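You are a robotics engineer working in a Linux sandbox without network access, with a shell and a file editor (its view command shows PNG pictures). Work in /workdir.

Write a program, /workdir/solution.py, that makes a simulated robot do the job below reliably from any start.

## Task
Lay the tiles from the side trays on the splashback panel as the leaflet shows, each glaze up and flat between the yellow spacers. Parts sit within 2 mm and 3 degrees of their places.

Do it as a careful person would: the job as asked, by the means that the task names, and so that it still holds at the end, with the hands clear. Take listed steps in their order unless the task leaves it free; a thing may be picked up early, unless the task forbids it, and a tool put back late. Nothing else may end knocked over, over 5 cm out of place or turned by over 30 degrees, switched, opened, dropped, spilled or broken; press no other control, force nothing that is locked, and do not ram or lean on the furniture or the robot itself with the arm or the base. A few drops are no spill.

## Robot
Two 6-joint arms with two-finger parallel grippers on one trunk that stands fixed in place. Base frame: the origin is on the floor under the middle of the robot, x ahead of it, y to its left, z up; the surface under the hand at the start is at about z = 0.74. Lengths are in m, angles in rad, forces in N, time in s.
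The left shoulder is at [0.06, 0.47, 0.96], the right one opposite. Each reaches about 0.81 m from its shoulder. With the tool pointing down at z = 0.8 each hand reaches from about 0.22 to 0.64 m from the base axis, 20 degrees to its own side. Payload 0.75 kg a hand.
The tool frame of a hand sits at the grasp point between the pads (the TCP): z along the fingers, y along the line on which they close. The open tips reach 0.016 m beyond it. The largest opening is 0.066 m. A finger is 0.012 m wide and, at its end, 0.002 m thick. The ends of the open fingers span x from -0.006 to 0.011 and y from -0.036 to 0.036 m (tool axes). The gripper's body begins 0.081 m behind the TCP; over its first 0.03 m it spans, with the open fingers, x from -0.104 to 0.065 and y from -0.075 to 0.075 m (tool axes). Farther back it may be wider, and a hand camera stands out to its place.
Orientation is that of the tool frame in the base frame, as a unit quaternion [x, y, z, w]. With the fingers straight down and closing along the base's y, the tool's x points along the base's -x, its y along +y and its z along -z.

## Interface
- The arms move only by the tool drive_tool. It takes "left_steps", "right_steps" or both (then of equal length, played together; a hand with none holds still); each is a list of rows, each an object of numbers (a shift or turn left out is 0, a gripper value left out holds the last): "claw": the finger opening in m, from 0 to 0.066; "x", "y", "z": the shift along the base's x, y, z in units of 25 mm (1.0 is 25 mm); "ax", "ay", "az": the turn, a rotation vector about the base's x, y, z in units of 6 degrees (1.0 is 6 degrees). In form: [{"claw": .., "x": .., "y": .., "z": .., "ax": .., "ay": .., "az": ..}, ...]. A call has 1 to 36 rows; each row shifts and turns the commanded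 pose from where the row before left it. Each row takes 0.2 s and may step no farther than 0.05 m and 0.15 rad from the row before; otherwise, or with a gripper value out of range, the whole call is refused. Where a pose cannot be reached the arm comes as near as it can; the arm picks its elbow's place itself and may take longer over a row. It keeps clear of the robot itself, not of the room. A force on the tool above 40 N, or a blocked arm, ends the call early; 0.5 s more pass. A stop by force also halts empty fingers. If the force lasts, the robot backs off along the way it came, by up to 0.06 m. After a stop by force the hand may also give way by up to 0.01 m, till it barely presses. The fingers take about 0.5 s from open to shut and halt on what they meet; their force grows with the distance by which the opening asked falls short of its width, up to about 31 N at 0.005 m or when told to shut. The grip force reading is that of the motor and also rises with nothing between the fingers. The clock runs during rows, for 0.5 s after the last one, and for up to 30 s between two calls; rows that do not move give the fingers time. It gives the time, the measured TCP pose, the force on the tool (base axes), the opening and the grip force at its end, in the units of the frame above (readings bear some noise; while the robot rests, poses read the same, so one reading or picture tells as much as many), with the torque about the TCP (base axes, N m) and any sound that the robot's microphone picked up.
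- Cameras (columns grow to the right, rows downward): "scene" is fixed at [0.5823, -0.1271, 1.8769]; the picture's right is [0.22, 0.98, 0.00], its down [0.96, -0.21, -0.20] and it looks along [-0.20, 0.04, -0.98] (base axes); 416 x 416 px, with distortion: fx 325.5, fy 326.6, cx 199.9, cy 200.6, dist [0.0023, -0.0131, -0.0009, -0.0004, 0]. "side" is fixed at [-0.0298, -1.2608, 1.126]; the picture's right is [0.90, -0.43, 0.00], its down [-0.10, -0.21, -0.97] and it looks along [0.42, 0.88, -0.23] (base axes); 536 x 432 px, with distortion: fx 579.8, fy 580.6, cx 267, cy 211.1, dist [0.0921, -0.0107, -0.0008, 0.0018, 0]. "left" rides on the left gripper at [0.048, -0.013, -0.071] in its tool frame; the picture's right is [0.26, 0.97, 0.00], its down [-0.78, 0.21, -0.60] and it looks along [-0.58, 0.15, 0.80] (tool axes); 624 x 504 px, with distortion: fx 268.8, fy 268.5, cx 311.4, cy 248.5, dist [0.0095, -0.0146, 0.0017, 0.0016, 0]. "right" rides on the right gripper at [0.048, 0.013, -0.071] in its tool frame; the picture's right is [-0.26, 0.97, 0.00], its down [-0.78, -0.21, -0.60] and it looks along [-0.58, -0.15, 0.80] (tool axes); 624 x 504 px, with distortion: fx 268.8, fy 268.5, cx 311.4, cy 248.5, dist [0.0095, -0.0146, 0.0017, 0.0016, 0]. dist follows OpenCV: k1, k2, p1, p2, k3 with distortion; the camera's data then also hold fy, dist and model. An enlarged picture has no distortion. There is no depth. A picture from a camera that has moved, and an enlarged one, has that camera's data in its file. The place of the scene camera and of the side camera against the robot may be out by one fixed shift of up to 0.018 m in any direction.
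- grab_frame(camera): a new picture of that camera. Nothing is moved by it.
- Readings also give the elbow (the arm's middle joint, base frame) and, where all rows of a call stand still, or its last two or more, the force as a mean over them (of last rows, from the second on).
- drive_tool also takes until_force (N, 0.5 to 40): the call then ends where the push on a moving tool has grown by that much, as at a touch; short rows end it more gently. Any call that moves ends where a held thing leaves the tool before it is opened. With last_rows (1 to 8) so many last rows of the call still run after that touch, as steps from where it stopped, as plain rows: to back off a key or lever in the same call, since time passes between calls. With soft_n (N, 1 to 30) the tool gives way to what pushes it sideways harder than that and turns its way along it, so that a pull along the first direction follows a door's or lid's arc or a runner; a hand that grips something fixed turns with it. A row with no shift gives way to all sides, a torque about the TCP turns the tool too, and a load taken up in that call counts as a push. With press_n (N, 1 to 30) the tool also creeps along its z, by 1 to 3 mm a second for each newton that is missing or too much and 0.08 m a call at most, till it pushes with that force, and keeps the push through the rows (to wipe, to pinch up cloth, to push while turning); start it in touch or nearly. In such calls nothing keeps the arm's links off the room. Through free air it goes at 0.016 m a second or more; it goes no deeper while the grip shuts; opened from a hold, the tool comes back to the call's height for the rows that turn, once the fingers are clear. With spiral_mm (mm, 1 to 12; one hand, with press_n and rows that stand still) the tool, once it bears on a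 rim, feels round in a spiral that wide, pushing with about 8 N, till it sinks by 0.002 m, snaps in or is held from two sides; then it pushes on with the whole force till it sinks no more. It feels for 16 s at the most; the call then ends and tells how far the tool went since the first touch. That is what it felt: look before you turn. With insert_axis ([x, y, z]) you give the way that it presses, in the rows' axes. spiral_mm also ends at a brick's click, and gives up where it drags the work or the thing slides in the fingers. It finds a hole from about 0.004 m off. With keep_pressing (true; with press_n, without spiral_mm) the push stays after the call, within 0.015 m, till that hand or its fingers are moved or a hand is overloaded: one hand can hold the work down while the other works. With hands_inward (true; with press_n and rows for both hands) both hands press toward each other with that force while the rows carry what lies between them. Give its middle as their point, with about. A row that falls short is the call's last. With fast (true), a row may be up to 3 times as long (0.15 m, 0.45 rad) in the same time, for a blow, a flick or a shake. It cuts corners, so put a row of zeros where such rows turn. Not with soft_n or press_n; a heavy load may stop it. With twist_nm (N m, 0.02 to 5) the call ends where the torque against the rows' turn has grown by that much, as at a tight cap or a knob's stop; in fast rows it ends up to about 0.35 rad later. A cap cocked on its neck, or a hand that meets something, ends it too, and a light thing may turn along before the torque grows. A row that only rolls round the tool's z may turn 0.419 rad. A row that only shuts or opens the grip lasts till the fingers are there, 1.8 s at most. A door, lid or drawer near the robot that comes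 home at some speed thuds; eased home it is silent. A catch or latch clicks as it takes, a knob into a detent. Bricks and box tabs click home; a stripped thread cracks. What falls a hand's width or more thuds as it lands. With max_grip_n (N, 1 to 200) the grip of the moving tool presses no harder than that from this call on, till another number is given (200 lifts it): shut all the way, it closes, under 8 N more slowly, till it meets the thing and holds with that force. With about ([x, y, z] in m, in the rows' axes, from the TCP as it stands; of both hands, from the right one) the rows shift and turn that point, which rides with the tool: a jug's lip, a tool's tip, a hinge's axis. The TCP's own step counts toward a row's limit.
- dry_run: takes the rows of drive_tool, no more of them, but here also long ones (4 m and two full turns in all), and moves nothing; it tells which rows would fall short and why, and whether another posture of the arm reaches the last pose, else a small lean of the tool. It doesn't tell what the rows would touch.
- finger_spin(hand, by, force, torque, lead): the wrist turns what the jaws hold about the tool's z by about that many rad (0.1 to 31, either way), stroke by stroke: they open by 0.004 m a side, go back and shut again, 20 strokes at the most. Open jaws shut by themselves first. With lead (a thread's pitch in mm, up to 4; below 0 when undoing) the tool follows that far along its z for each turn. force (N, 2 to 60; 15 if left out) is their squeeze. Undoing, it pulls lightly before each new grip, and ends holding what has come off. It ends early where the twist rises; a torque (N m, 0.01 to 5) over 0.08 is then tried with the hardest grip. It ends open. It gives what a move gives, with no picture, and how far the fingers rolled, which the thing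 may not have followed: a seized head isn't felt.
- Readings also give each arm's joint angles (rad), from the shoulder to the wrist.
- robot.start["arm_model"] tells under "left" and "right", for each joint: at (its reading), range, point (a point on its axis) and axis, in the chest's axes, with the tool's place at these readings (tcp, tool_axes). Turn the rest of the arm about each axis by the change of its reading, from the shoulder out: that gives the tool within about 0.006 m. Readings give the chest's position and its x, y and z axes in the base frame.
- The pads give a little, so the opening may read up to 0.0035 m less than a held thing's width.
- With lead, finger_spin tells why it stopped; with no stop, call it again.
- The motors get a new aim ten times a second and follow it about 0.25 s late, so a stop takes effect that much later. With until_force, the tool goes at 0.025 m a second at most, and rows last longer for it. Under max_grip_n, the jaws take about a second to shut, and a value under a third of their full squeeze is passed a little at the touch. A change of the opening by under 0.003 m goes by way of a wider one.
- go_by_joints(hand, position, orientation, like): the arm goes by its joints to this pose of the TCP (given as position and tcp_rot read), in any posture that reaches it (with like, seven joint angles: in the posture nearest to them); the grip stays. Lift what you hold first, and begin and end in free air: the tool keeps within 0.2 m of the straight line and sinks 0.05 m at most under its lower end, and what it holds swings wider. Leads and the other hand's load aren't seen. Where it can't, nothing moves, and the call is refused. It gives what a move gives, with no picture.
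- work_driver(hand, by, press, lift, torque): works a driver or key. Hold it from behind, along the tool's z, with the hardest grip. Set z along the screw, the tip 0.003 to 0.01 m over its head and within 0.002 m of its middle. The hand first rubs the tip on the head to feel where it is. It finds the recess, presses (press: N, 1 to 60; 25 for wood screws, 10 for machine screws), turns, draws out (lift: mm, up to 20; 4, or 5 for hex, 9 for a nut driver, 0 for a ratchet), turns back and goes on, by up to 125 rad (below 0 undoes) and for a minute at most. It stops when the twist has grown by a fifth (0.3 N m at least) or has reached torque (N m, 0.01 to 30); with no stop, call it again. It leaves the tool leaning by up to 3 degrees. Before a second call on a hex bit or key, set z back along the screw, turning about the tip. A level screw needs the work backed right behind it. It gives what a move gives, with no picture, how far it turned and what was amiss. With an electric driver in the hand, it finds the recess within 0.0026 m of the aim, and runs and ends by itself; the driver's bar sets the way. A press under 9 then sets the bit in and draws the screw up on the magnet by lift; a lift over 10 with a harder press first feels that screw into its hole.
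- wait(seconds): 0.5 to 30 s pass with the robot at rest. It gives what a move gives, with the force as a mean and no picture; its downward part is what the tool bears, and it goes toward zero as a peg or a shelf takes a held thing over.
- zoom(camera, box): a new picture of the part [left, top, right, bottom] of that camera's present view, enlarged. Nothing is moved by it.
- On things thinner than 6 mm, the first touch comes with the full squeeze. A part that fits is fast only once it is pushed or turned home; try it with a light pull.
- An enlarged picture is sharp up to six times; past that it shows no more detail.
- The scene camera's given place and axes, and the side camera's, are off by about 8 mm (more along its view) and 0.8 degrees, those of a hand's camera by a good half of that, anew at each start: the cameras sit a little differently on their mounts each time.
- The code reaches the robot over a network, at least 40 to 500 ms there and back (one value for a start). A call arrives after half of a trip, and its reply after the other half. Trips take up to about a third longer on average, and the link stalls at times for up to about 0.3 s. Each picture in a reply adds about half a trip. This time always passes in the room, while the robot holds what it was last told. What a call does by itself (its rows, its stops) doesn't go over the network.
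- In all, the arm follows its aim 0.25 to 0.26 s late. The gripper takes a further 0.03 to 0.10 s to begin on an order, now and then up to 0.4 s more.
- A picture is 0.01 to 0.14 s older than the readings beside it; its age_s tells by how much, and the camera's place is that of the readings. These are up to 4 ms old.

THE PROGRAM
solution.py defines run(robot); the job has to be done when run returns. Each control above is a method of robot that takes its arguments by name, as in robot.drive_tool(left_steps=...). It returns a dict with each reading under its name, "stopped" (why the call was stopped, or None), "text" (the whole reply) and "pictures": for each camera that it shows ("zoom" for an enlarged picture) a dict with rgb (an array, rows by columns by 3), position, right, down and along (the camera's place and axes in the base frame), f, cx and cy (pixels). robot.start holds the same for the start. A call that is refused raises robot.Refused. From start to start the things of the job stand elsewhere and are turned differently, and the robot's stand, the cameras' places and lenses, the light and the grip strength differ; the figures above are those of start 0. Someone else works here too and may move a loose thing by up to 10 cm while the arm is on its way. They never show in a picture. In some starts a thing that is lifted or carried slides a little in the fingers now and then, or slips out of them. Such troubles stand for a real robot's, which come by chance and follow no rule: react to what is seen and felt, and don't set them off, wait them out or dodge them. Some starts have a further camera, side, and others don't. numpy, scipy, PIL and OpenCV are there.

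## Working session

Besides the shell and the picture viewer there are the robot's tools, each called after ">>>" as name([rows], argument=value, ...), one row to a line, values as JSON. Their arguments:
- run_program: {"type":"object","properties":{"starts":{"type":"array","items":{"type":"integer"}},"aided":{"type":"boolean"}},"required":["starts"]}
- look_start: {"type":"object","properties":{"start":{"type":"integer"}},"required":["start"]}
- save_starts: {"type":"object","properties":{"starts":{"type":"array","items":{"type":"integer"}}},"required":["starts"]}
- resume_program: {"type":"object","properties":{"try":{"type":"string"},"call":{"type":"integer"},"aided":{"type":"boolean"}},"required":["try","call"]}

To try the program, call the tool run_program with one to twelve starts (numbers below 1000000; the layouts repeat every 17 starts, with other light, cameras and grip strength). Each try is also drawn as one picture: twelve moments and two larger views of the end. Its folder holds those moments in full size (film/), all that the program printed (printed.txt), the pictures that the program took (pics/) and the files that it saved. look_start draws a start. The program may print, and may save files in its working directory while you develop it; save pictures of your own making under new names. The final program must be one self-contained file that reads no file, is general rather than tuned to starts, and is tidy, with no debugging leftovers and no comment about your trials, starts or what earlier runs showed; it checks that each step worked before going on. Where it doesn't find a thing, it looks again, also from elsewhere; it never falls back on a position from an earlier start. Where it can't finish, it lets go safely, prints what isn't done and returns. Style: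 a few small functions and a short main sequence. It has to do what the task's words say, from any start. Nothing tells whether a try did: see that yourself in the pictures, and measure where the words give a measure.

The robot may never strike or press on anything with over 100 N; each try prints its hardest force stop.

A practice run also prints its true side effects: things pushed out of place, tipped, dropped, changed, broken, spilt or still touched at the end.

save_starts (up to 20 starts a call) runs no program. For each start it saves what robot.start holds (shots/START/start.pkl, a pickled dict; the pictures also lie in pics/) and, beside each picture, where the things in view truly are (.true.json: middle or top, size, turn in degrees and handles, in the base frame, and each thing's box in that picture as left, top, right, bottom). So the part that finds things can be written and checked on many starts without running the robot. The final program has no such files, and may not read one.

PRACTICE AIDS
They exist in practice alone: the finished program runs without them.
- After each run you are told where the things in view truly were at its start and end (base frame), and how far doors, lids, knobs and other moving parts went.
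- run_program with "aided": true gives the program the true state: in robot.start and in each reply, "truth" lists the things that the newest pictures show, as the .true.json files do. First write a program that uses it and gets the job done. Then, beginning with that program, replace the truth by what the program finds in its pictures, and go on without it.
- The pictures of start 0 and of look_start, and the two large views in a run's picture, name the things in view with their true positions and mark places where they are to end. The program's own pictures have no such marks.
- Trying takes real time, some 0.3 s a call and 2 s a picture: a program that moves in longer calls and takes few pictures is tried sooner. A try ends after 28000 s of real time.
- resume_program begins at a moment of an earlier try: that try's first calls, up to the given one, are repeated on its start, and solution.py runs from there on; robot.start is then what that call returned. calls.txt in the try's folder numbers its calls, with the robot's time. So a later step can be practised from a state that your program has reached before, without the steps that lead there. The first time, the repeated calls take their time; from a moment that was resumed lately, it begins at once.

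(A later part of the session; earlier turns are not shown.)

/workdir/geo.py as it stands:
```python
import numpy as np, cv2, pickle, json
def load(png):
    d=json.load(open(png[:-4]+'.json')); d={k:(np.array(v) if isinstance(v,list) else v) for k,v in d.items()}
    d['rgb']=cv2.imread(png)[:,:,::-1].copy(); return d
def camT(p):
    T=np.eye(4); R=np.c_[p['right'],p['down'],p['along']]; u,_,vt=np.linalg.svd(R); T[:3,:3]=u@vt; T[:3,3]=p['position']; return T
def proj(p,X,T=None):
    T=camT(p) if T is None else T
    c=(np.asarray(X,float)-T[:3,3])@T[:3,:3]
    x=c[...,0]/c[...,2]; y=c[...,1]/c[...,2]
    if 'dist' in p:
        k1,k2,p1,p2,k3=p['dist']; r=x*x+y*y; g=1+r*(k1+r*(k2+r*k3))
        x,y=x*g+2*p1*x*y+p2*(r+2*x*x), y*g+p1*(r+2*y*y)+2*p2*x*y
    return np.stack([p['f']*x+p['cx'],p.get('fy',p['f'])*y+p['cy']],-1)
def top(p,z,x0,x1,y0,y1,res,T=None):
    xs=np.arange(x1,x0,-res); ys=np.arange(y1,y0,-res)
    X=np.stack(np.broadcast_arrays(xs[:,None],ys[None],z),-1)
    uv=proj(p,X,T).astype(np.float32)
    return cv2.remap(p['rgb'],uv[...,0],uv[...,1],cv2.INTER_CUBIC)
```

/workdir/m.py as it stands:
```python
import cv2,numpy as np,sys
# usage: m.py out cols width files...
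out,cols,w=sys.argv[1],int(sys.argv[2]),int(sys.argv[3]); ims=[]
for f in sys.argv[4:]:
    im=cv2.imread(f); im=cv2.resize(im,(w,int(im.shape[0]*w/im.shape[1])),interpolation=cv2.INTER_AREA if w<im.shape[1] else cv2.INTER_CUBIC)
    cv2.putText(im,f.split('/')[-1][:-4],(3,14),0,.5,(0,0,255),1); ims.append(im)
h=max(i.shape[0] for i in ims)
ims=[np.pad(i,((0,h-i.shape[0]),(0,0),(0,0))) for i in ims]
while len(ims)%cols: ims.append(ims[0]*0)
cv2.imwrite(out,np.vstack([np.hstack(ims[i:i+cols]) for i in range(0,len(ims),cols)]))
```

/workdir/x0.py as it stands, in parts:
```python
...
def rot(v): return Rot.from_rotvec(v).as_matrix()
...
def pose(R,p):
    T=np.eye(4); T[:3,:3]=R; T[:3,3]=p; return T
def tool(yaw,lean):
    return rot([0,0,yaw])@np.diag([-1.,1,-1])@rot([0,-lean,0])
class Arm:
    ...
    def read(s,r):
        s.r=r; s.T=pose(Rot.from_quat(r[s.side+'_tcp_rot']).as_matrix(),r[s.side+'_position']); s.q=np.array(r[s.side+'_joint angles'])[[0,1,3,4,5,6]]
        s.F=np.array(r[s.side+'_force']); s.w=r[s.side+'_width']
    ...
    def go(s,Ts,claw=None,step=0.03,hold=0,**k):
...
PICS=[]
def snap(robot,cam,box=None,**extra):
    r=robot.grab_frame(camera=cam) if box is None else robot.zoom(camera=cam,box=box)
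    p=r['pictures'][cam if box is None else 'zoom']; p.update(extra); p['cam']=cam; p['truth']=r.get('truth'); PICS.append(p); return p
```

View /workdir/v/a.png

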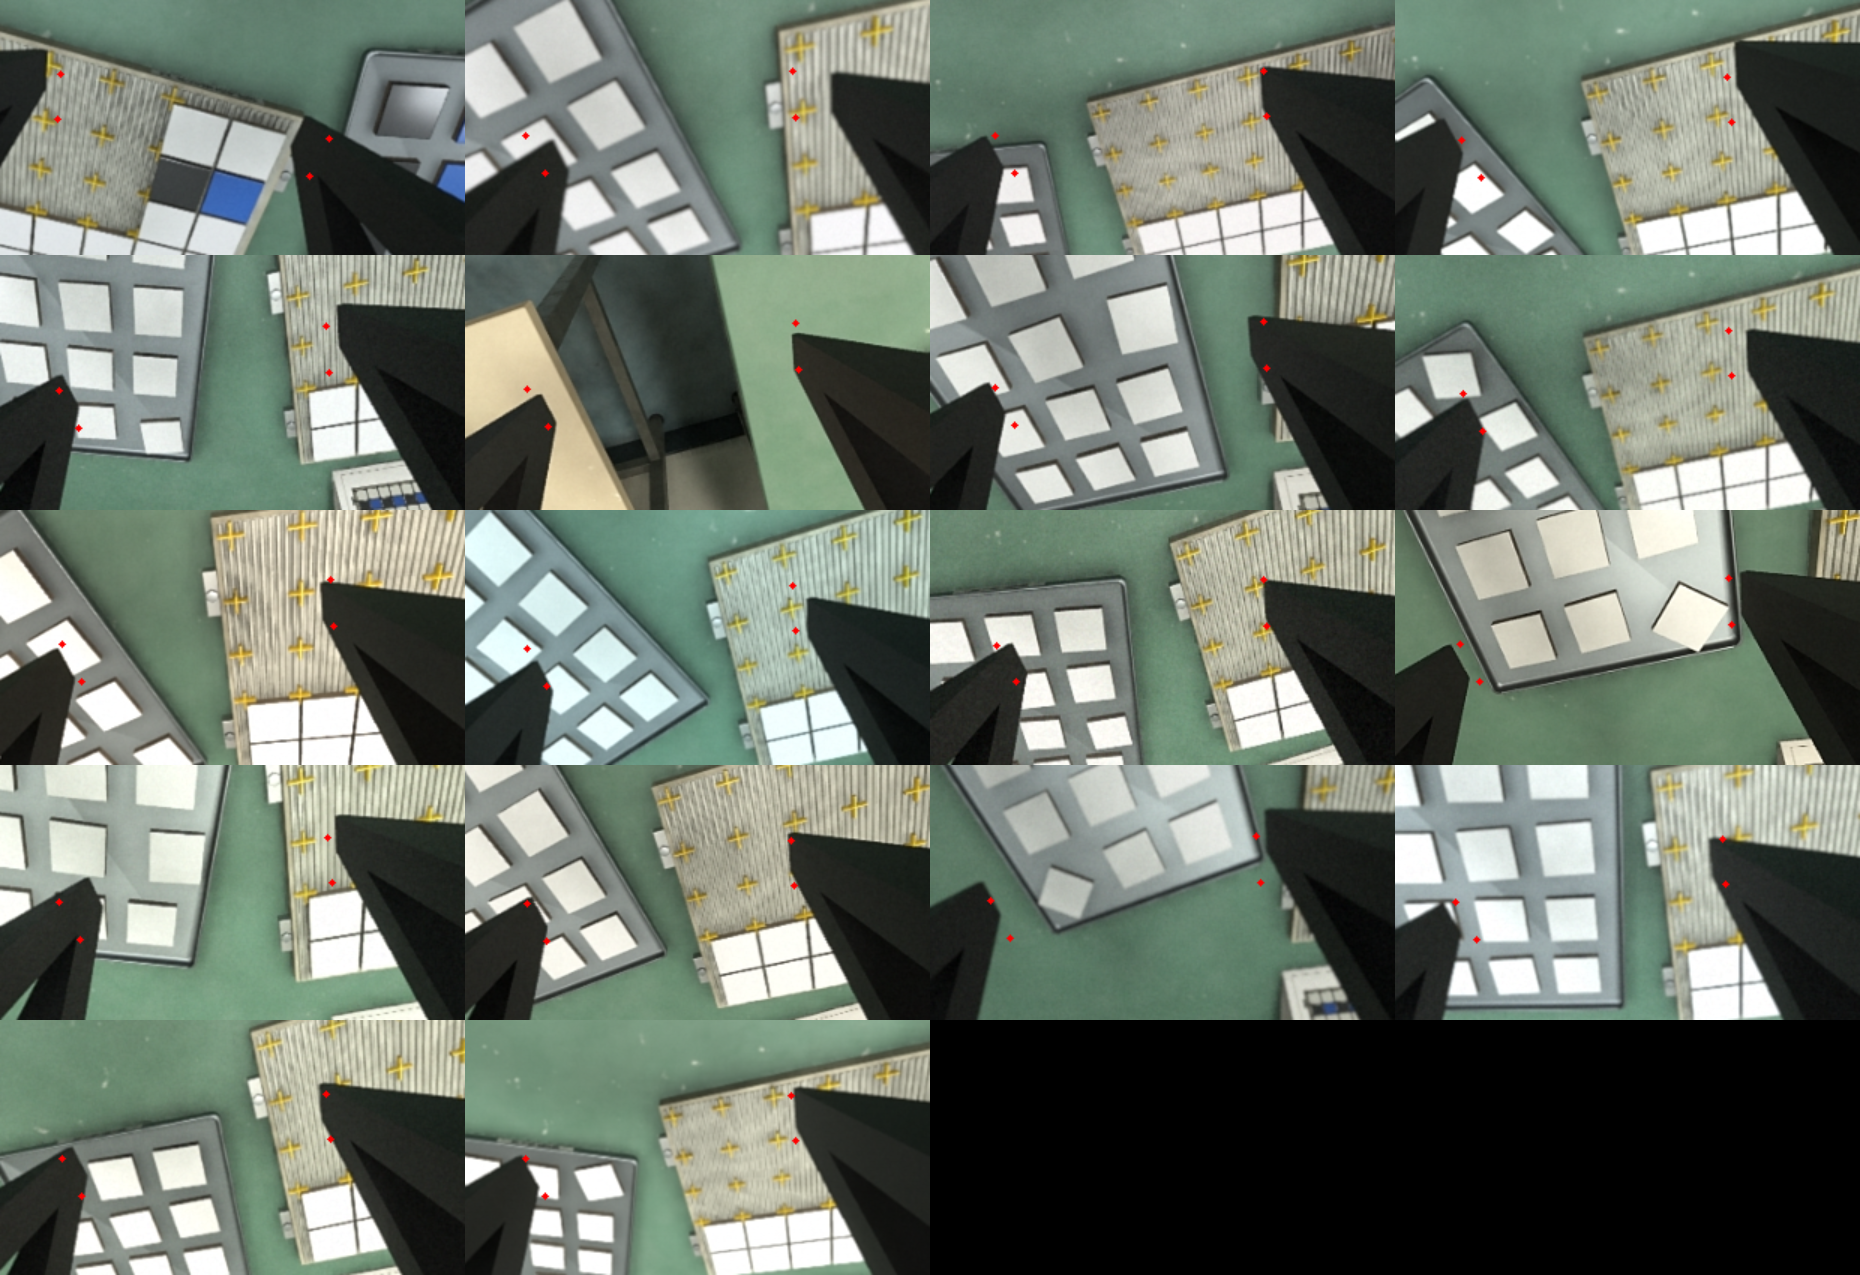

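```bash
cd /workdir; cat > e2.py <<'E'
def px(p,X):
    c=np.asarray(X)-p['position']; return np.array([p['cx']+p['f']*c@p['right']/(c@p['along']),p['cy']+p['f']*c@p['down']/(c@p['along'])])
def szoom(robot,X,rad,tag):
    p=robot.start['pictures']['scene']; u=px(p,X); r=p['f']*rad/(p['position'][2]-X[2])
    u=np.clip(u,r,416-r)
    snap(robot,'scene',[int(u[0]-r),int(u[1]-r),int(u[0]+r),int(u[1]+r)],tag=tag)
def run(robot):
    t0=time.time()
    R=Arm(robot,'right'); L=Arm(robot,'left')
    d=np.radians
    R.go(pose(tool(d(-45),0),[0.22,-0.74,1.0]),step=.045); L.go(pose(tool(d(45),0),[0.22,0.74,1.0]),step=.045)
    snap(robot,'scene',tag='all')
    szoom(robot,[0.53,-0.02,0.76],.27,'panel'); szoom(robot,[0.53,-0.43,0.75],.27,'rtray'); szoom(robot,[0.48,0.37,0.75],.22,'ltray'); szoom(robot,[0.8,0.0,0.85],.22,'leaf')
    for A,sg in ((R,-1),(L,1)):
        def s(tag,box=None): snap(robot,A.side,box,tag=tag,T=A.T,w=A.w,q=A.q)
        A.go(pose(tool(0,0),[0.46,sg*0.40,0.90]),step=.045,hold=2); s('trayhigh')
        A.go(pose(tool(0,0),[0.46,sg*0.40,0.81]),hold=2); s('traylow',[104,50,520,386])
        A.go([pose(tool(0,0),[0.40,sg*0.30,0.88]),pose(tool(0,0),[0.27,sg*0.1,0.86]),pose(tool(0,0),[0.27,sg*0.1,0.83])],hold=2)
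        for w in [0.066,0.048,0.02]:
            A.go(A.cmd,claw=w,hold=4); s('fing',[156,90,468,342])
        A.go(pose(tool(0,d(15)),[0.47,sg*0.05,0.90]),claw=0.048,hold=2); s('panelhigh')
        A.go(pose(tool(0,d(15)),[0.47,sg*0.05,0.81]),hold=2); s('panel15',[104,50,520,386])
        A.go(pose(tool(0,d(42)),[0.55,sg*0.02,0.815]),hold=2); s('panel42',[104,50,520,386])
        A.go([pose(tool(0,0),[0.4,sg*0.2,0.95]),pose(tool(d(45*sg),0),[0.22,sg*0.74,1.0])],step=.045)
    print('time',time.time()-t0)
    pickle.dump(PICS,open('log.pkl','wb'))
E
cat x0.py e2.py > solution.py
```

```text
(no output)
```

>>> run_program(starts=[0,4,8,13])

```text
start 0: the program ran to its end; ended at 62 s after 43 calls; force stops 0; side effects: none; picture: runs/005_start0/film.png
truly, at the start (base frame, m): small black tile middle [0.517, 0.326, 0.749], turned -76.0 degrees; small black tile middle [0.446, 0.31, 0.749], turned -77.0 degrees; small black tile middle [0.376, 0.293, 0.749], turned -77.0 degrees; small blue tile middle [0.5, 0.395, 0.749], turned -80.0 degrees; small blue tile middle [0.43, 0.379, 0.749], turned -78.0 degrees; small blue tile middle [0.361, 0.363, 0.749], turned -76.0 degrees; small white tile middle [0.621, -0.478, 0.749], turned -77.0 degrees; small white tile middle [0.55, -0.495, 0.749], turned -77.0 degrees; small white tile middle [0.482, -0.512, 0.749], turned -79.0 degrees; small white tile middle [0.411, -0.528, 0.749], turned -79.0 degrees; small white tile middle [0.603, -0.408, 0.749], turned -74.0 degrees; small white tile middle [0.532, -0.425, 0.749], turned -77.0 degrees; small white tile middle [0.465, -0.442, 0.749], turned -75.0 degrees; small white tile middle [0.395, -0.459, 0.749], turned -78.0 degrees; small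 white tile middle [0.586, -0.34, 0.749], turned -76.0 degrees; small white tile middle [0.517, -0.357, 0.749], turned -75.0 degrees
truly, at the end (base frame, m): small black tile middle [0.517, 0.326, 0.749], turned -76.0 degrees; small black tile middle [0.446, 0.31, 0.749], turned -77.0 degrees; small black tile middle [0.376, 0.293, 0.749], turned -77.0 degrees; small blue tile middle [0.5, 0.395, 0.749], turned -80.0 degrees; small blue tile middle [0.43, 0.379, 0.749], turned -78.0 degrees; small blue tile middle [0.361, 0.363, 0.749], turned -76.0 degrees; small white tile middle [0.621, -0.478, 0.749], turned -77.0 degrees; small white tile middle [0.55, -0.495, 0.749], turned -77.0 degrees; small white tile middle [0.482, -0.512, 0.749], turned -79.0 degrees; small white tile middle [0.411, -0.528, 0.749], turned -79.0 degrees; small white tile middle [0.603, -0.408, 0.749], turned -74.0 degrees; small white tile middle [0.532, -0.425, 0.749], turned -77.0 degrees; small white tile middle [0.465, -0.442, 0.749], turned -75.0 degrees; small white tile middle [0.395, -0.459, 0.749], turned -78.0 degrees; small white tile middle [0.586, -0.34, 0.749], turned -76.0 degrees; small white tile middle [0.517, -0.357, 0.749], turned -75.0 degrees
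time 46.98702120780945

start 4: the program ran to its end; ended at 60 s after 43 calls; force stops 0; side effects: none; picture: runs/005_start4/film.png
truly, at the start (base frame, m): small black tile middle [0.572, 0.373, 0.749], turned -61.0 degrees; small black tile middle [0.508, 0.34, 0.749], turned -62.0 degrees; small black tile middle [0.444, 0.307, 0.749], turned -63.0 degrees; small blue tile middle [0.538, 0.436, 0.749], turned -65.0 degrees; small blue tile middle [0.474, 0.403, 0.749], turned -63.0 degrees; small blue tile middle [0.412, 0.37, 0.749], turned -62.0 degrees; small white tile middle [0.756, -0.466, 0.749], turned -90.0 degrees; small white tile middle [0.683, -0.467, 0.749], turned -90.0 degrees; small white tile middle [0.612, -0.469, 0.749], turned -91.0 degrees; small white tile middle [0.54, -0.469, 0.749], turned -92.0 degrees; small white tile middle [0.753, -0.394, 0.749], turned -86.0 degrees; small white tile middle [0.681, -0.396, 0.749], turned -90.0 degrees; small white tile middle [0.611, -0.397, 0.749], turned -87.0 degrees; small white tile middle [0.539, -0.398, 0.749], turned -91.0 degrees; small white tile middle [0.752, -0.325, 0.749], turned -88.0 degrees; small white tile middle [0.681, -0.325, 0.749], turned -88.0 degrees
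truly, at the end (base frame, m): small black tile middle [0.572, 0.373, 0.749], turned -61.0 degrees; small black tile middle [0.508, 0.34, 0.749], turned -62.0 degrees; small black tile middle [0.444, 0.307, 0.749], turned -63.0 degrees; small blue tile middle [0.538, 0.436, 0.749], turned -65.0 degrees; small blue tile middle [0.474, 0.403, 0.749], turned -63.0 degrees; small blue tile middle [0.412, 0.37, 0.749], turned -62.0 degrees; small white tile middle [0.756, -0.466, 0.749], turned -90.0 degrees; small white tile middle [0.683, -0.467, 0.749], turned -90.0 degrees; small white tile middle [0.612, -0.469, 0.749], turned -91.0 degrees; small white tile middle [0.54, -0.469, 0.749], turned -92.0 degrees; small white tile middle [0.753, -0.394, 0.749], turned -86.0 degrees; small white tile middle [0.681, -0.396, 0.749], turned -90.0 degrees; small white tile middle [0.611, -0.397, 0.749], turned -87.0 degrees; small white tile middle [0.539, -0.398, 0.749], turned -91.0 degrees; small white tile middle [0.752, -0.325, 0.749], turned -88.0 degrees; small white tile middle [0.681, -0.325, 0.749], turned -88.0 degrees
time 46.995951414108276

start 8: the program ran to its end; ended at 61 s after 43 calls; force stops 0; side effects: none; picture: runs/005_start8/film.png
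truly, at the start (base frame, m): small black tile middle [0.61, 0.374, 0.749], turned -66.0 degrees; small black tile middle [0.543, 0.346, 0.749], turned -67.0 degrees; small black tile middle [0.466, 0.307, 0.749], turned -97.0 degrees; small blue tile middle [0.582, 0.44, 0.749], turned -70.0 degrees; small blue tile middle [0.515, 0.412, 0.749], turned -68.0 degrees; small blue tile middle [0.45, 0.385, 0.749], turned -67.0 degrees; small white tile middle [0.592, -0.46, 0.749], turned -68.0 degrees; small white tile middle [0.525, -0.488, 0.749], turned -68.0 degrees; small white tile middle [0.46, -0.515, 0.749], turned -70.0 degrees; small white tile middle [0.393, -0.543, 0.749], turned -70.0 degrees; small white tile middle [0.563, -0.394, 0.749], turned -65.0 degrees; small white tile middle [0.496, -0.422, 0.749], turned -68.0 degrees; small white tile middle [0.432, -0.449, 0.749], turned -66.0 degrees; small white tile middle [0.365, -0.476, 0.749], turned -69.0 degrees; small white tile middle [0.536, -0.33, 0.749], turned -67.0 degrees; small white tile middle [0.47, -0.357, 0.749], turned -66.0 degrees
truly, at the end (base frame, m): small black tile middle [0.61, 0.374, 0.749], turned -66.0 degrees; small black tile middle [0.543, 0.346, 0.749], turned -67.0 degrees; small black tile middle [0.466, 0.307, 0.749], turned -97.0 degrees; small blue tile middle [0.582, 0.44, 0.749], turned -70.0 degrees; small blue tile middle [0.515, 0.412, 0.749], turned -68.0 degrees; small blue tile middle [0.45, 0.385, 0.749], turned -67.0 degrees; small white tile middle [0.592, -0.46, 0.749], turned -68.0 degrees; small white tile middle [0.525, -0.488, 0.749], turned -68.0 degrees; small white tile middle [0.46, -0.515, 0.749], turned -70.0 degrees; small white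 tile middle [0.393, -0.543, 0.749], turned -70.0 degrees; small white tile middle [0.563, -0.394, 0.749], turned -65.0 degrees; small white tile middle [0.496, -0.422, 0.749], turned -68.0 degrees; small white tile middle [0.432, -0.449, 0.749], turned -66.0 degrees; small white tile middle [0.365, -0.476, 0.749], turned -69.0 degrees; small white tile middle [0.536, -0.33, 0.749], turned -67.0 degrees; small white tile middle [0.47, -0.357, 0.749], turned -66.0 degrees
time 47.06730127334595

start 13: the program ran to its end; ended at 59 s after 43 calls; force stops 0; side effects: none; picture: runs/005_start13/film.png
truly, at the start (base frame, m): small black tile middle [0.577, 0.309, 0.749], turned -95.0 degrees; small black tile middle [0.505, 0.317, 0.749], turned -96.0 degrees; small black tile middle [0.433, 0.324, 0.749], turned -96.0 degrees; small blue tile middle [0.584, 0.38, 0.749], turned -99.0 degrees; small blue tile middle [0.512, 0.388, 0.749], turned -97.0 degrees; small blue tile middle [0.442, 0.395, 0.749], turned -95.0 degrees; small white tile middle [0.598, -0.468, 0.749], turned 149.0 degrees; small white tile middle [0.519, -0.476, 0.749], turned -76.0 degrees; small white tile middle [0.451, -0.495, 0.749], turned -77.0 degrees; small white tile middle [0.381, -0.513, 0.749], turned -78.0 degrees; small white tile middle [0.57, -0.388, 0.749], turned -72.0 degrees; small white tile middle [0.5, -0.407, 0.749], turned -76.0 degrees; small white tile middle [0.432, -0.425, 0.749], turned -73.0 degrees; small white tile middle [0.363, -0.444, 0.749], turned -77.0 degrees; small white tile middle [0.552, -0.321, 0.749], turned -74.0 degrees; small white tile middle [0.482, -0.339, 0.749], turned -74.0 degrees
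truly, at the end (base frame, m): small black tile middle [0.577, 0.309, 0.749], turned -95.0 degrees; small black tile middle [0.505, 0.317, 0.749], turned -96.0 degrees; small black tile middle [0.433, 0.324, 0.749], turned -96.0 degrees; small blue tile middle [0.584, 0.38, 0.749], turned -99.0 degrees; small blue tile middle [0.512, 0.388, 0.749], turned -97.0 degrees; small blue tile middle [0.442, 0.395, 0.749], turned -95.0 degrees; small white tile middle [0.598, -0.468, 0.749], turned 149.0 degrees; small white tile middle [0.519, -0.476, 0.749], turned -76.0 degrees; small white tile middle [0.451, -0.495, 0.749], turned -77.0 degrees; small white tile middle [0.381, -0.513, 0.749], turned -78.0 degrees; small white tile middle [0.57, -0.388, 0.749], turned -72.0 degrees; small white tile middle [0.5, -0.407, 0.749], turned -76.0 degrees; small white tile middle [0.432, -0.425, 0.749], turned -73.0 degrees; small white tile middle [0.363, -0.444, 0.749], turned -77.0 degrees; small white tile middle [0.552, -0.321, 0.749], turned -74.0 degrees; small white tile middle [0.482, -0.339, 0.749], turned -74.0 degrees
time 46.04813861846924
```

```bash
cd /workdir; ls runs; cat runs/00[5-9]*/printed.txt
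```

```text
002_start0
003_start0
004_start0
005_start0
005_start13
005_start4
005_start8
time 46.98702120780945
time 46.04813861846924
time 46.995951414108276
time 47.06730127334595
```

```bash
cd /workdir; python3 m.py v/b.png 5 380 $(for s in 4 8 13; do ls runs/005_start$s/pics/*.png | grep -v /000 | head -5; done); python3 m.py v/a.png 4 470 $(ls runs/005_start8/pics/*.png | grep -v /000 | tail -16)
```

```text
(no output)
```

View /workdir/v/b.png

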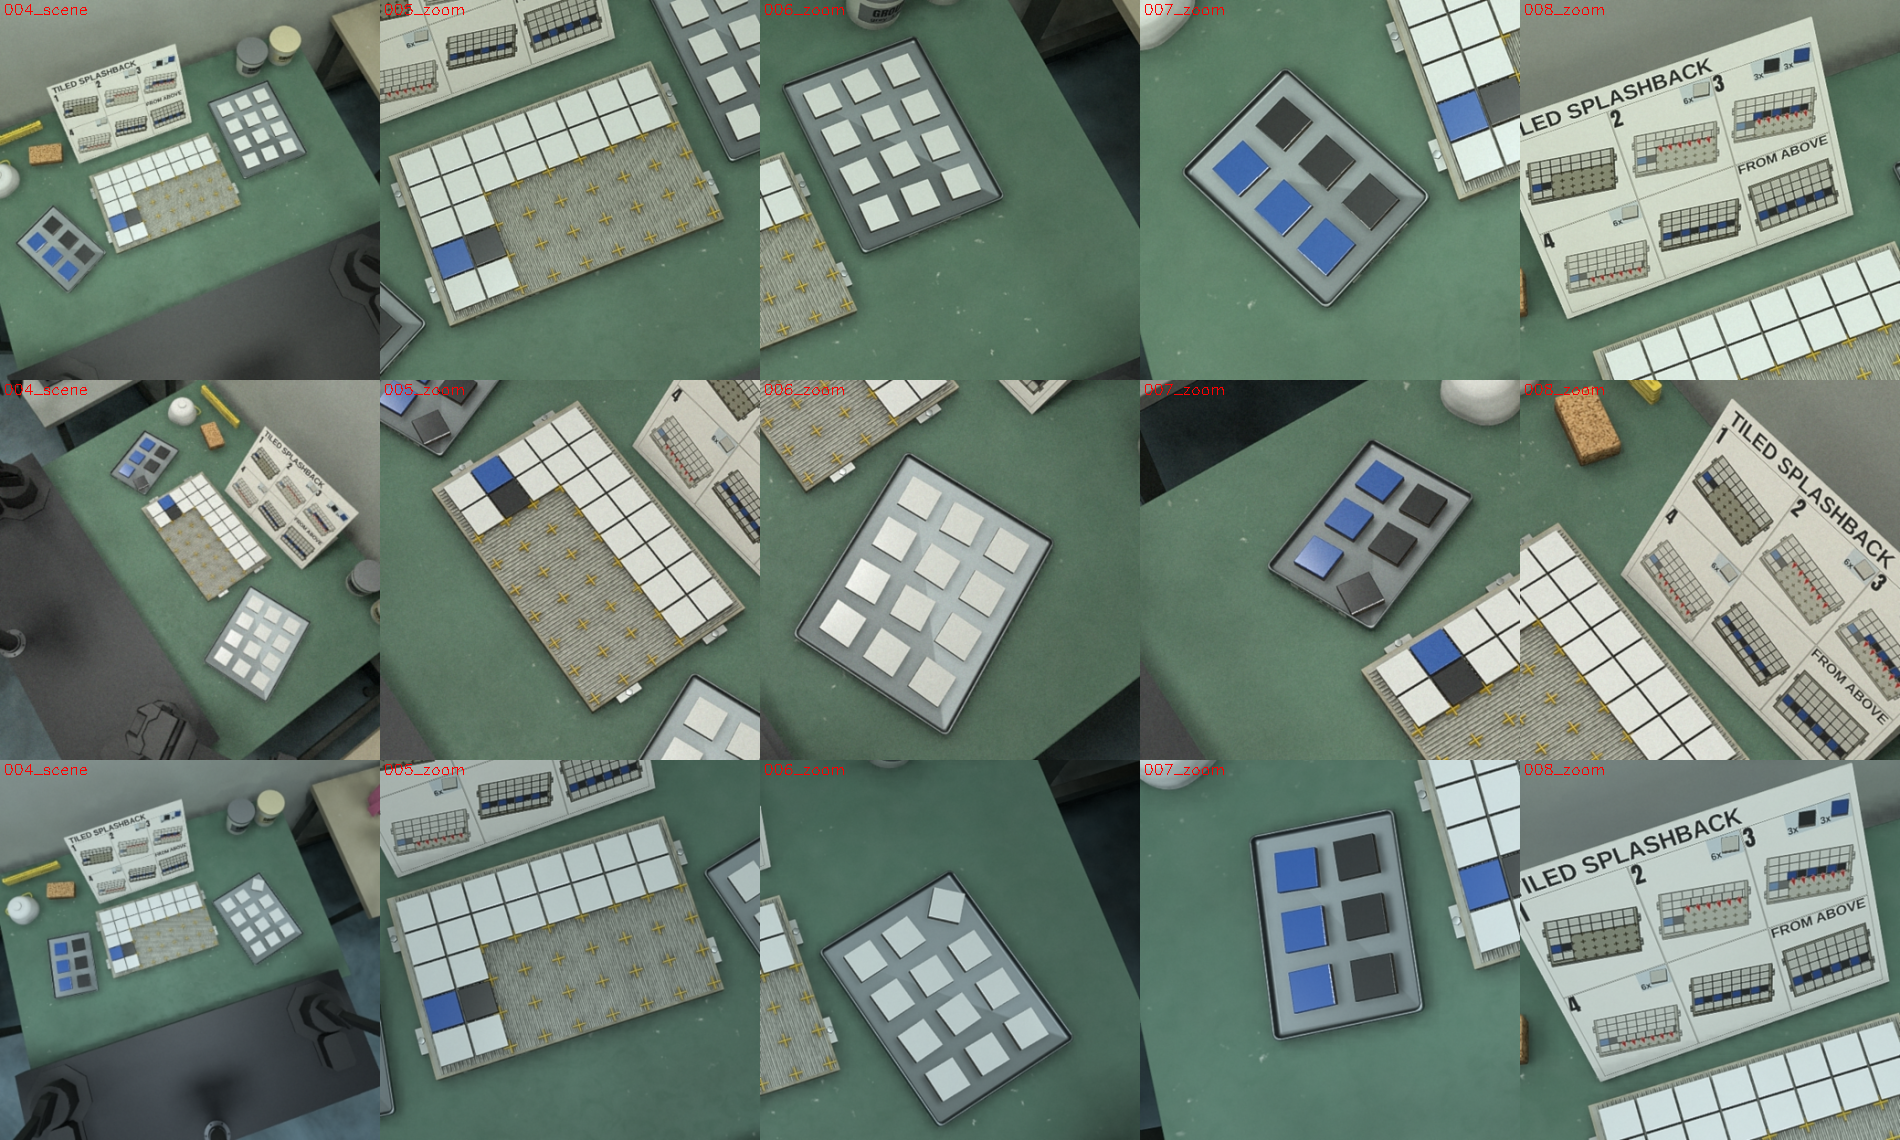

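View /workdir/v/a.png

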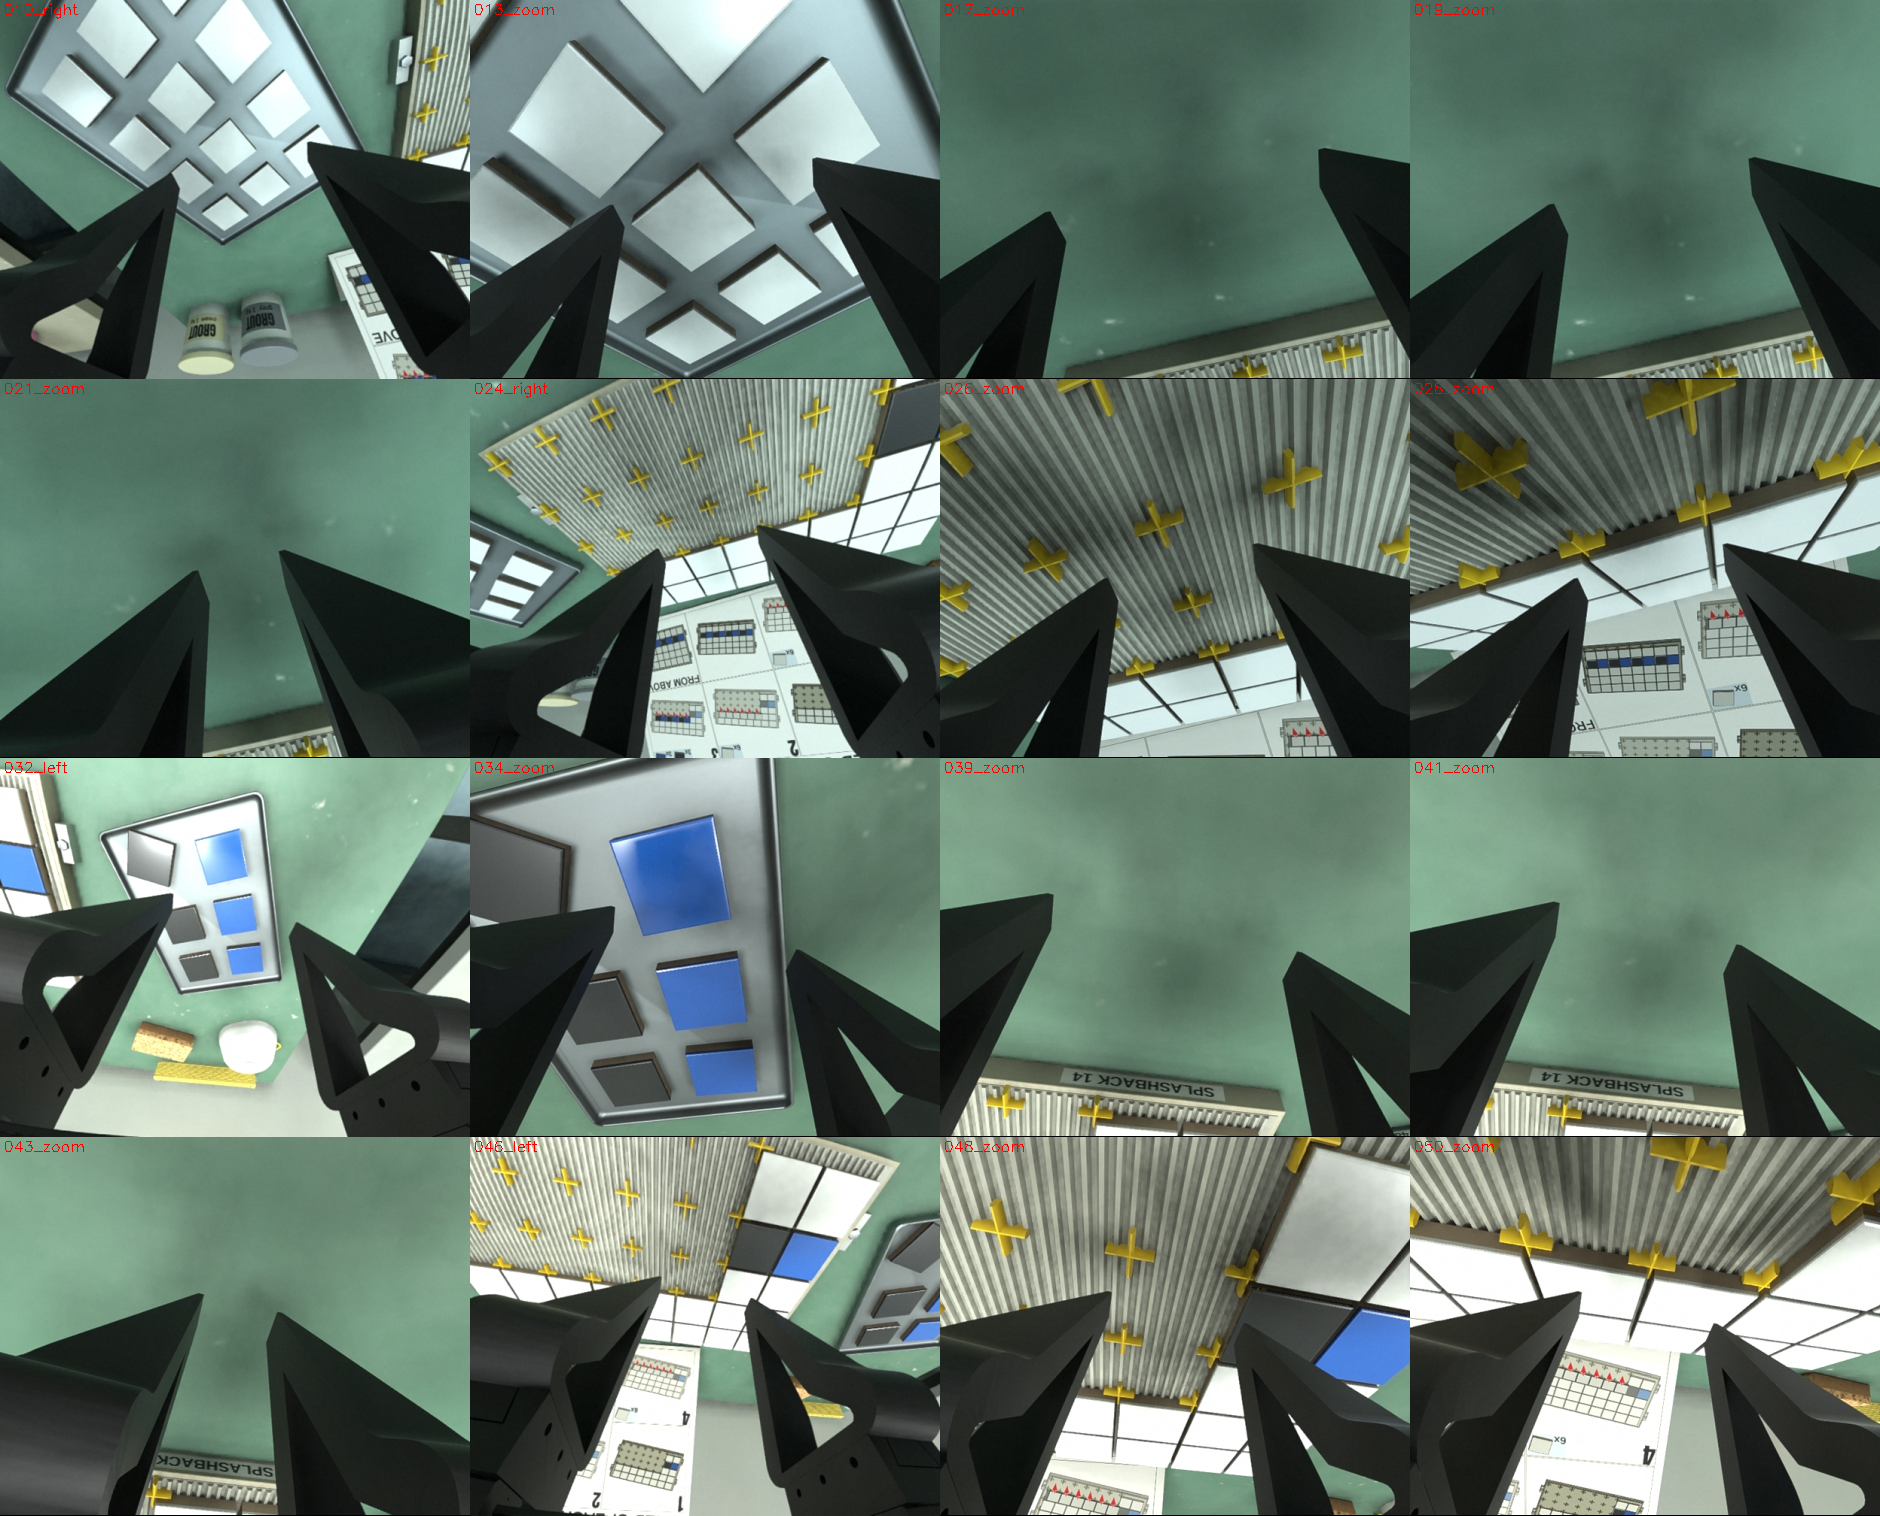

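```bash
cd /workdir; cat > fing.py <<'E'
exec(open('x0.py').read())
from geo import *
from scipy.optimize import least_squares
from scipy.spatial import cKDTree
import glob
data=[];mounts=[]
for f in sorted(glob.glob('runs/005_*/log.pkl')):
    P=pickle.load(open(f,'rb'))
    for h in['left','right']:
        ps=[p for p in P if p['tag']=='fing' and p['cam']==h]
        mounts.append(np.mean([np.linalg.inv(p['T'])@camT(p) for p in ps],0))
        for p in ps:
            im=p['rgb'].astype(np.float32); g=im[...,1]
            g=cv2.resize(g,None,fx=4,fy=4,interpolation=cv2.INTER_CUBIC)
            bg=cv2.dilate(g,np.ones((41,41))); lo=cv2.erode(g,np.ones((41,41)))
            m=((g<(bg+lo)/2)&(bg-lo>40)|(bg<60)).astype(np.uint8)
            n,l,st,_=cv2.connectedComponentsWithStats(m)
            for k in 1+np.argsort(-st[1:,4])[:2]:
                c=max(cv2.findContours((l==k).astype(np.uint8),0,1)[0],key=len)[:,0]
                c=(c+.5)/4-.5
                tip=c[np.argmin(c[:,1])]; sg=1 if tip[0]>335+(25 if h=='left' else 0)-30 else -1
                c=c[(np.linalg.norm(c-tip,axis=1)<170)&(c[:,0]>3)&(c[:,0]<620)][::6]
                data.append([len(mounts)-1,p,tip,c])
            a,b=data[-2:]; s=1 if a[2][0]>b[2][0] else -1; a.append(s); b.append(-s)
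def model(m,w,sg):
    xa,xb,t,e,al,be,al2,ga=m; z=.016; y=w/2+e
    X=np.array([[xa+al*.04,y+t+be*.04,z-.04],[xa,y+t,z],[xa,y,z],[xb,y,z],[xb-al2*.05,y+ga*.05,z-.05]]); X[:,1]*=sg; return X
def sd(c,U):
    a,b=U[:-1],U[1:]; d=b-a; t=np.clip(((c[:,None]-a)*d).sum(-1)/(d*d).sum(-1),0,1)
    v=c[:,None]-a-t[...,None]*d; n=np.linalg.norm(v,axis=-1); k=n.argmin(1); i=np.arange(len(c))
    return n[i,k]*np.sign(v[i,k,0]*d[k,1]-v[i,k,1]*d[k,0])
def cam(x,k):
    M=mounts[k].copy(); v=x[8+6*k:14+6*k]; M[:3,3]+=v[:3]; M[:3,:3]=rot(v[3:])@M[:3,:3]; return M
def res(x,tips=False):
    r=[]
    for k,p,tip,c,sg in data:
        U=proj(p,model(x[:8],p['w'],sg),cam(x,k))
        r.append(U[2]-tip if tips else sd(c,U)*.3)
    r.append((x[8:].reshape(-1,6)/np.array([.004]*3+[.008]*3)).ravel()*.5)
    if tips: r.append((x[:8]-x0[:8])*1e4)
    return np.concatenate(r)
x0=np.r_[.006,-.003,.002,0,.25,.45,.25,0,np.zeros(6*len(mounts))]
sc=np.r_[[.001]*4,[.05]*4,([.001]*3+[.01]*3)*len(mounts)]
x=least_squares(res,x0,args=(True,),x_scale=sc).x
s=least_squares(res,x,x_scale=sc,loss='soft_l1',f_scale=.2,max_nfev=40); x=s.x
print(np.round(x[:8],5)); print(np.round(x[8:].reshape(-1,6)*[1e3,1e3,1e3,57,57,57],2)); print(np.median(abs(s.fun))/.3,np.percentile(abs(s.fun),95)/.3)
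print(mounts[0],mounts[1],[d[1]['w'] for d in data[:6]])
ims=[]
for k,p,tip,c,sg in data[:12]:
    im=cv2.resize(p['rgb'][:,:,::-1],None,fx=2,fy=2); im=cv2.convertScaleAbs(im,alpha=2)
    U=(proj(p,model(x[:8],p['w'],sg),cam(x,k))+.5)*2-.5
    cv2.polylines(im,[(U*16).astype(np.int32)],False,(0,0,255),1,cv2.LINE_AA,4)
    im=np.pad(im,((200,200),(200,200),(0,0))); u=(tip*2).astype(int)+200; ims.append(im[u[1]-40:u[1]+260,u[0]-150:u[0]+150])
cv2.imwrite('v/a.png',np.vstack([np.hstack(ims[:6]),np.hstack(ims[6:])]))
pickle.dump([cam(x,k) for k in range(len(mounts))],open('mounts.pkl','wb'))
E
time python3 fing.py
```

```text
[ 0.0127 -0.0127  0.0059  0.0001  0.7031  0.5657 -0.0938 -0.0224]
[[-41.58  49.53  83.49  56.26   0.63  48.43]
 [-39.12 -48.38  86.23 -58.35   0.99 -49.36]
 [-29.09  61.33  54.09  45.03  -0.65  29.03]
 [-36.59  25.64  92.29  81.61  -0.35  43.43]
 [-52.12  46.58  86.01  65.05  -0.64  52.88]
 [-39.17 -43.34  87.37 -65.     0.95 -50.11]
 [-37.11  46.43  82.33  62.8    0.87  50.59]
 [  9.77 -23.42   3.52 -15.14   1.57  -5.56]]
37.60446135786048 146.04650938923325
[[ 0.2554 -0.7753 -0.5776  0.0481]
 [ 0.9668  0.2056  0.1515 -0.0122]
 [ 0.0013 -0.5972  0.8021 -0.0706]
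 [ 0.      0.      0.      1.    ]] [[-0.2556 -0.7754 -0.5774  0.0478]
 [ 0.9668 -0.205  -0.1527  0.0136]
 [ 0.     -0.5973  0.802  -0.0715]
 [ 0.      0.      0.      1.    ]] [0.066, 0.066, 0.048, 0.048, 0.02, 0.02]
real	0m13.861s
user	0m22.802s
sys	0m0.395s
```

View /workdir/v/a.png

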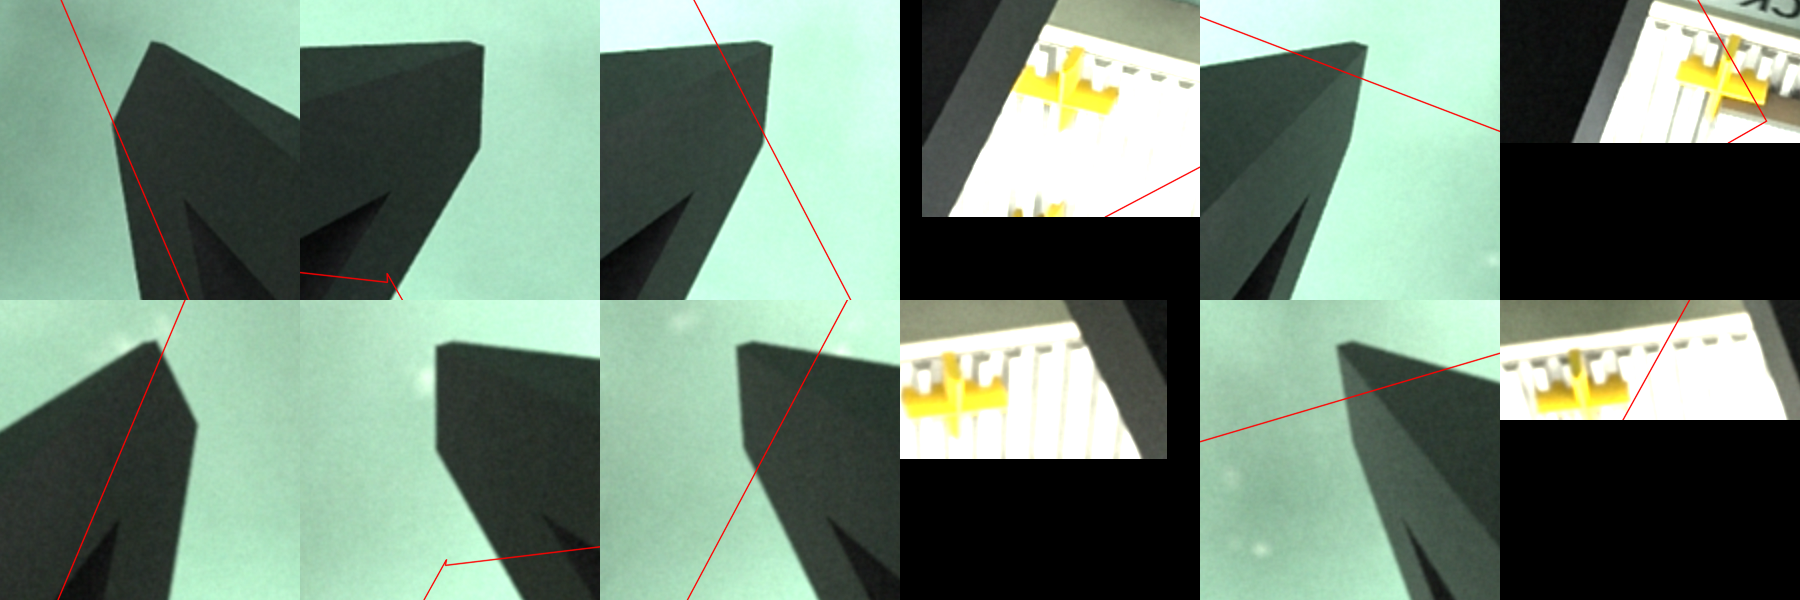

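```bash
cd /workdir; python3 - <<'E'
s=open('fing.py').read()
s=s.replace("g=im[...,1]\n","g=im[:385,:,1]\n").replace("(c[:,0]<620)]","(c[:,0]<620)&(c[:,1]<375)]")
open('fing.py','w').write(s)
E
python3 fing.py
```

```text
[ 0.0043 -0.0057  0.0015  0.0001  0.1987  0.4438  0.3485  0.0959]
[[ -3.35   4.82  -9.01  -0.07   0.4   -0.37]
 [ -0.54  -6.9    2.28   0.26   0.04   0.13]
 [ -7.13  -0.97  -5.14   0.34   0.04  -0.24]
 [ -8.03  -1.25   1.09   0.17   0.05   0.21]
 [  1.14  -2.22   3.22   0.05  -0.51  -0.25]
 [  3.41  -0.09  -6.2    0.    -0.08  -0.12]
 [  5.04  -1.78 -12.81  -0.25  -0.39   0.39]
 [  1.75  -2.65   1.8   -0.35  -0.4   -0.37]]
0.20002901765421066 5.584069848388746
[[ 0.2554 -0.7753 -0.5776  0.0481]
 [ 0.9668  0.2056  0.1515 -0.0122]
 [ 0.0013 -0.5972  0.8021 -0.0706]
 [ 0.      0.      0.      1.    ]] [[-0.2556 -0.7754 -0.5774  0.0478]
 [ 0.9668 -0.205  -0.1527  0.0136]
 [ 0.     -0.5973  0.802  -0.0715]
 [ 0.      0.      0.      1.    ]] [0.066, 0.066, 0.048, 0.048, 0.02, 0.02]
```

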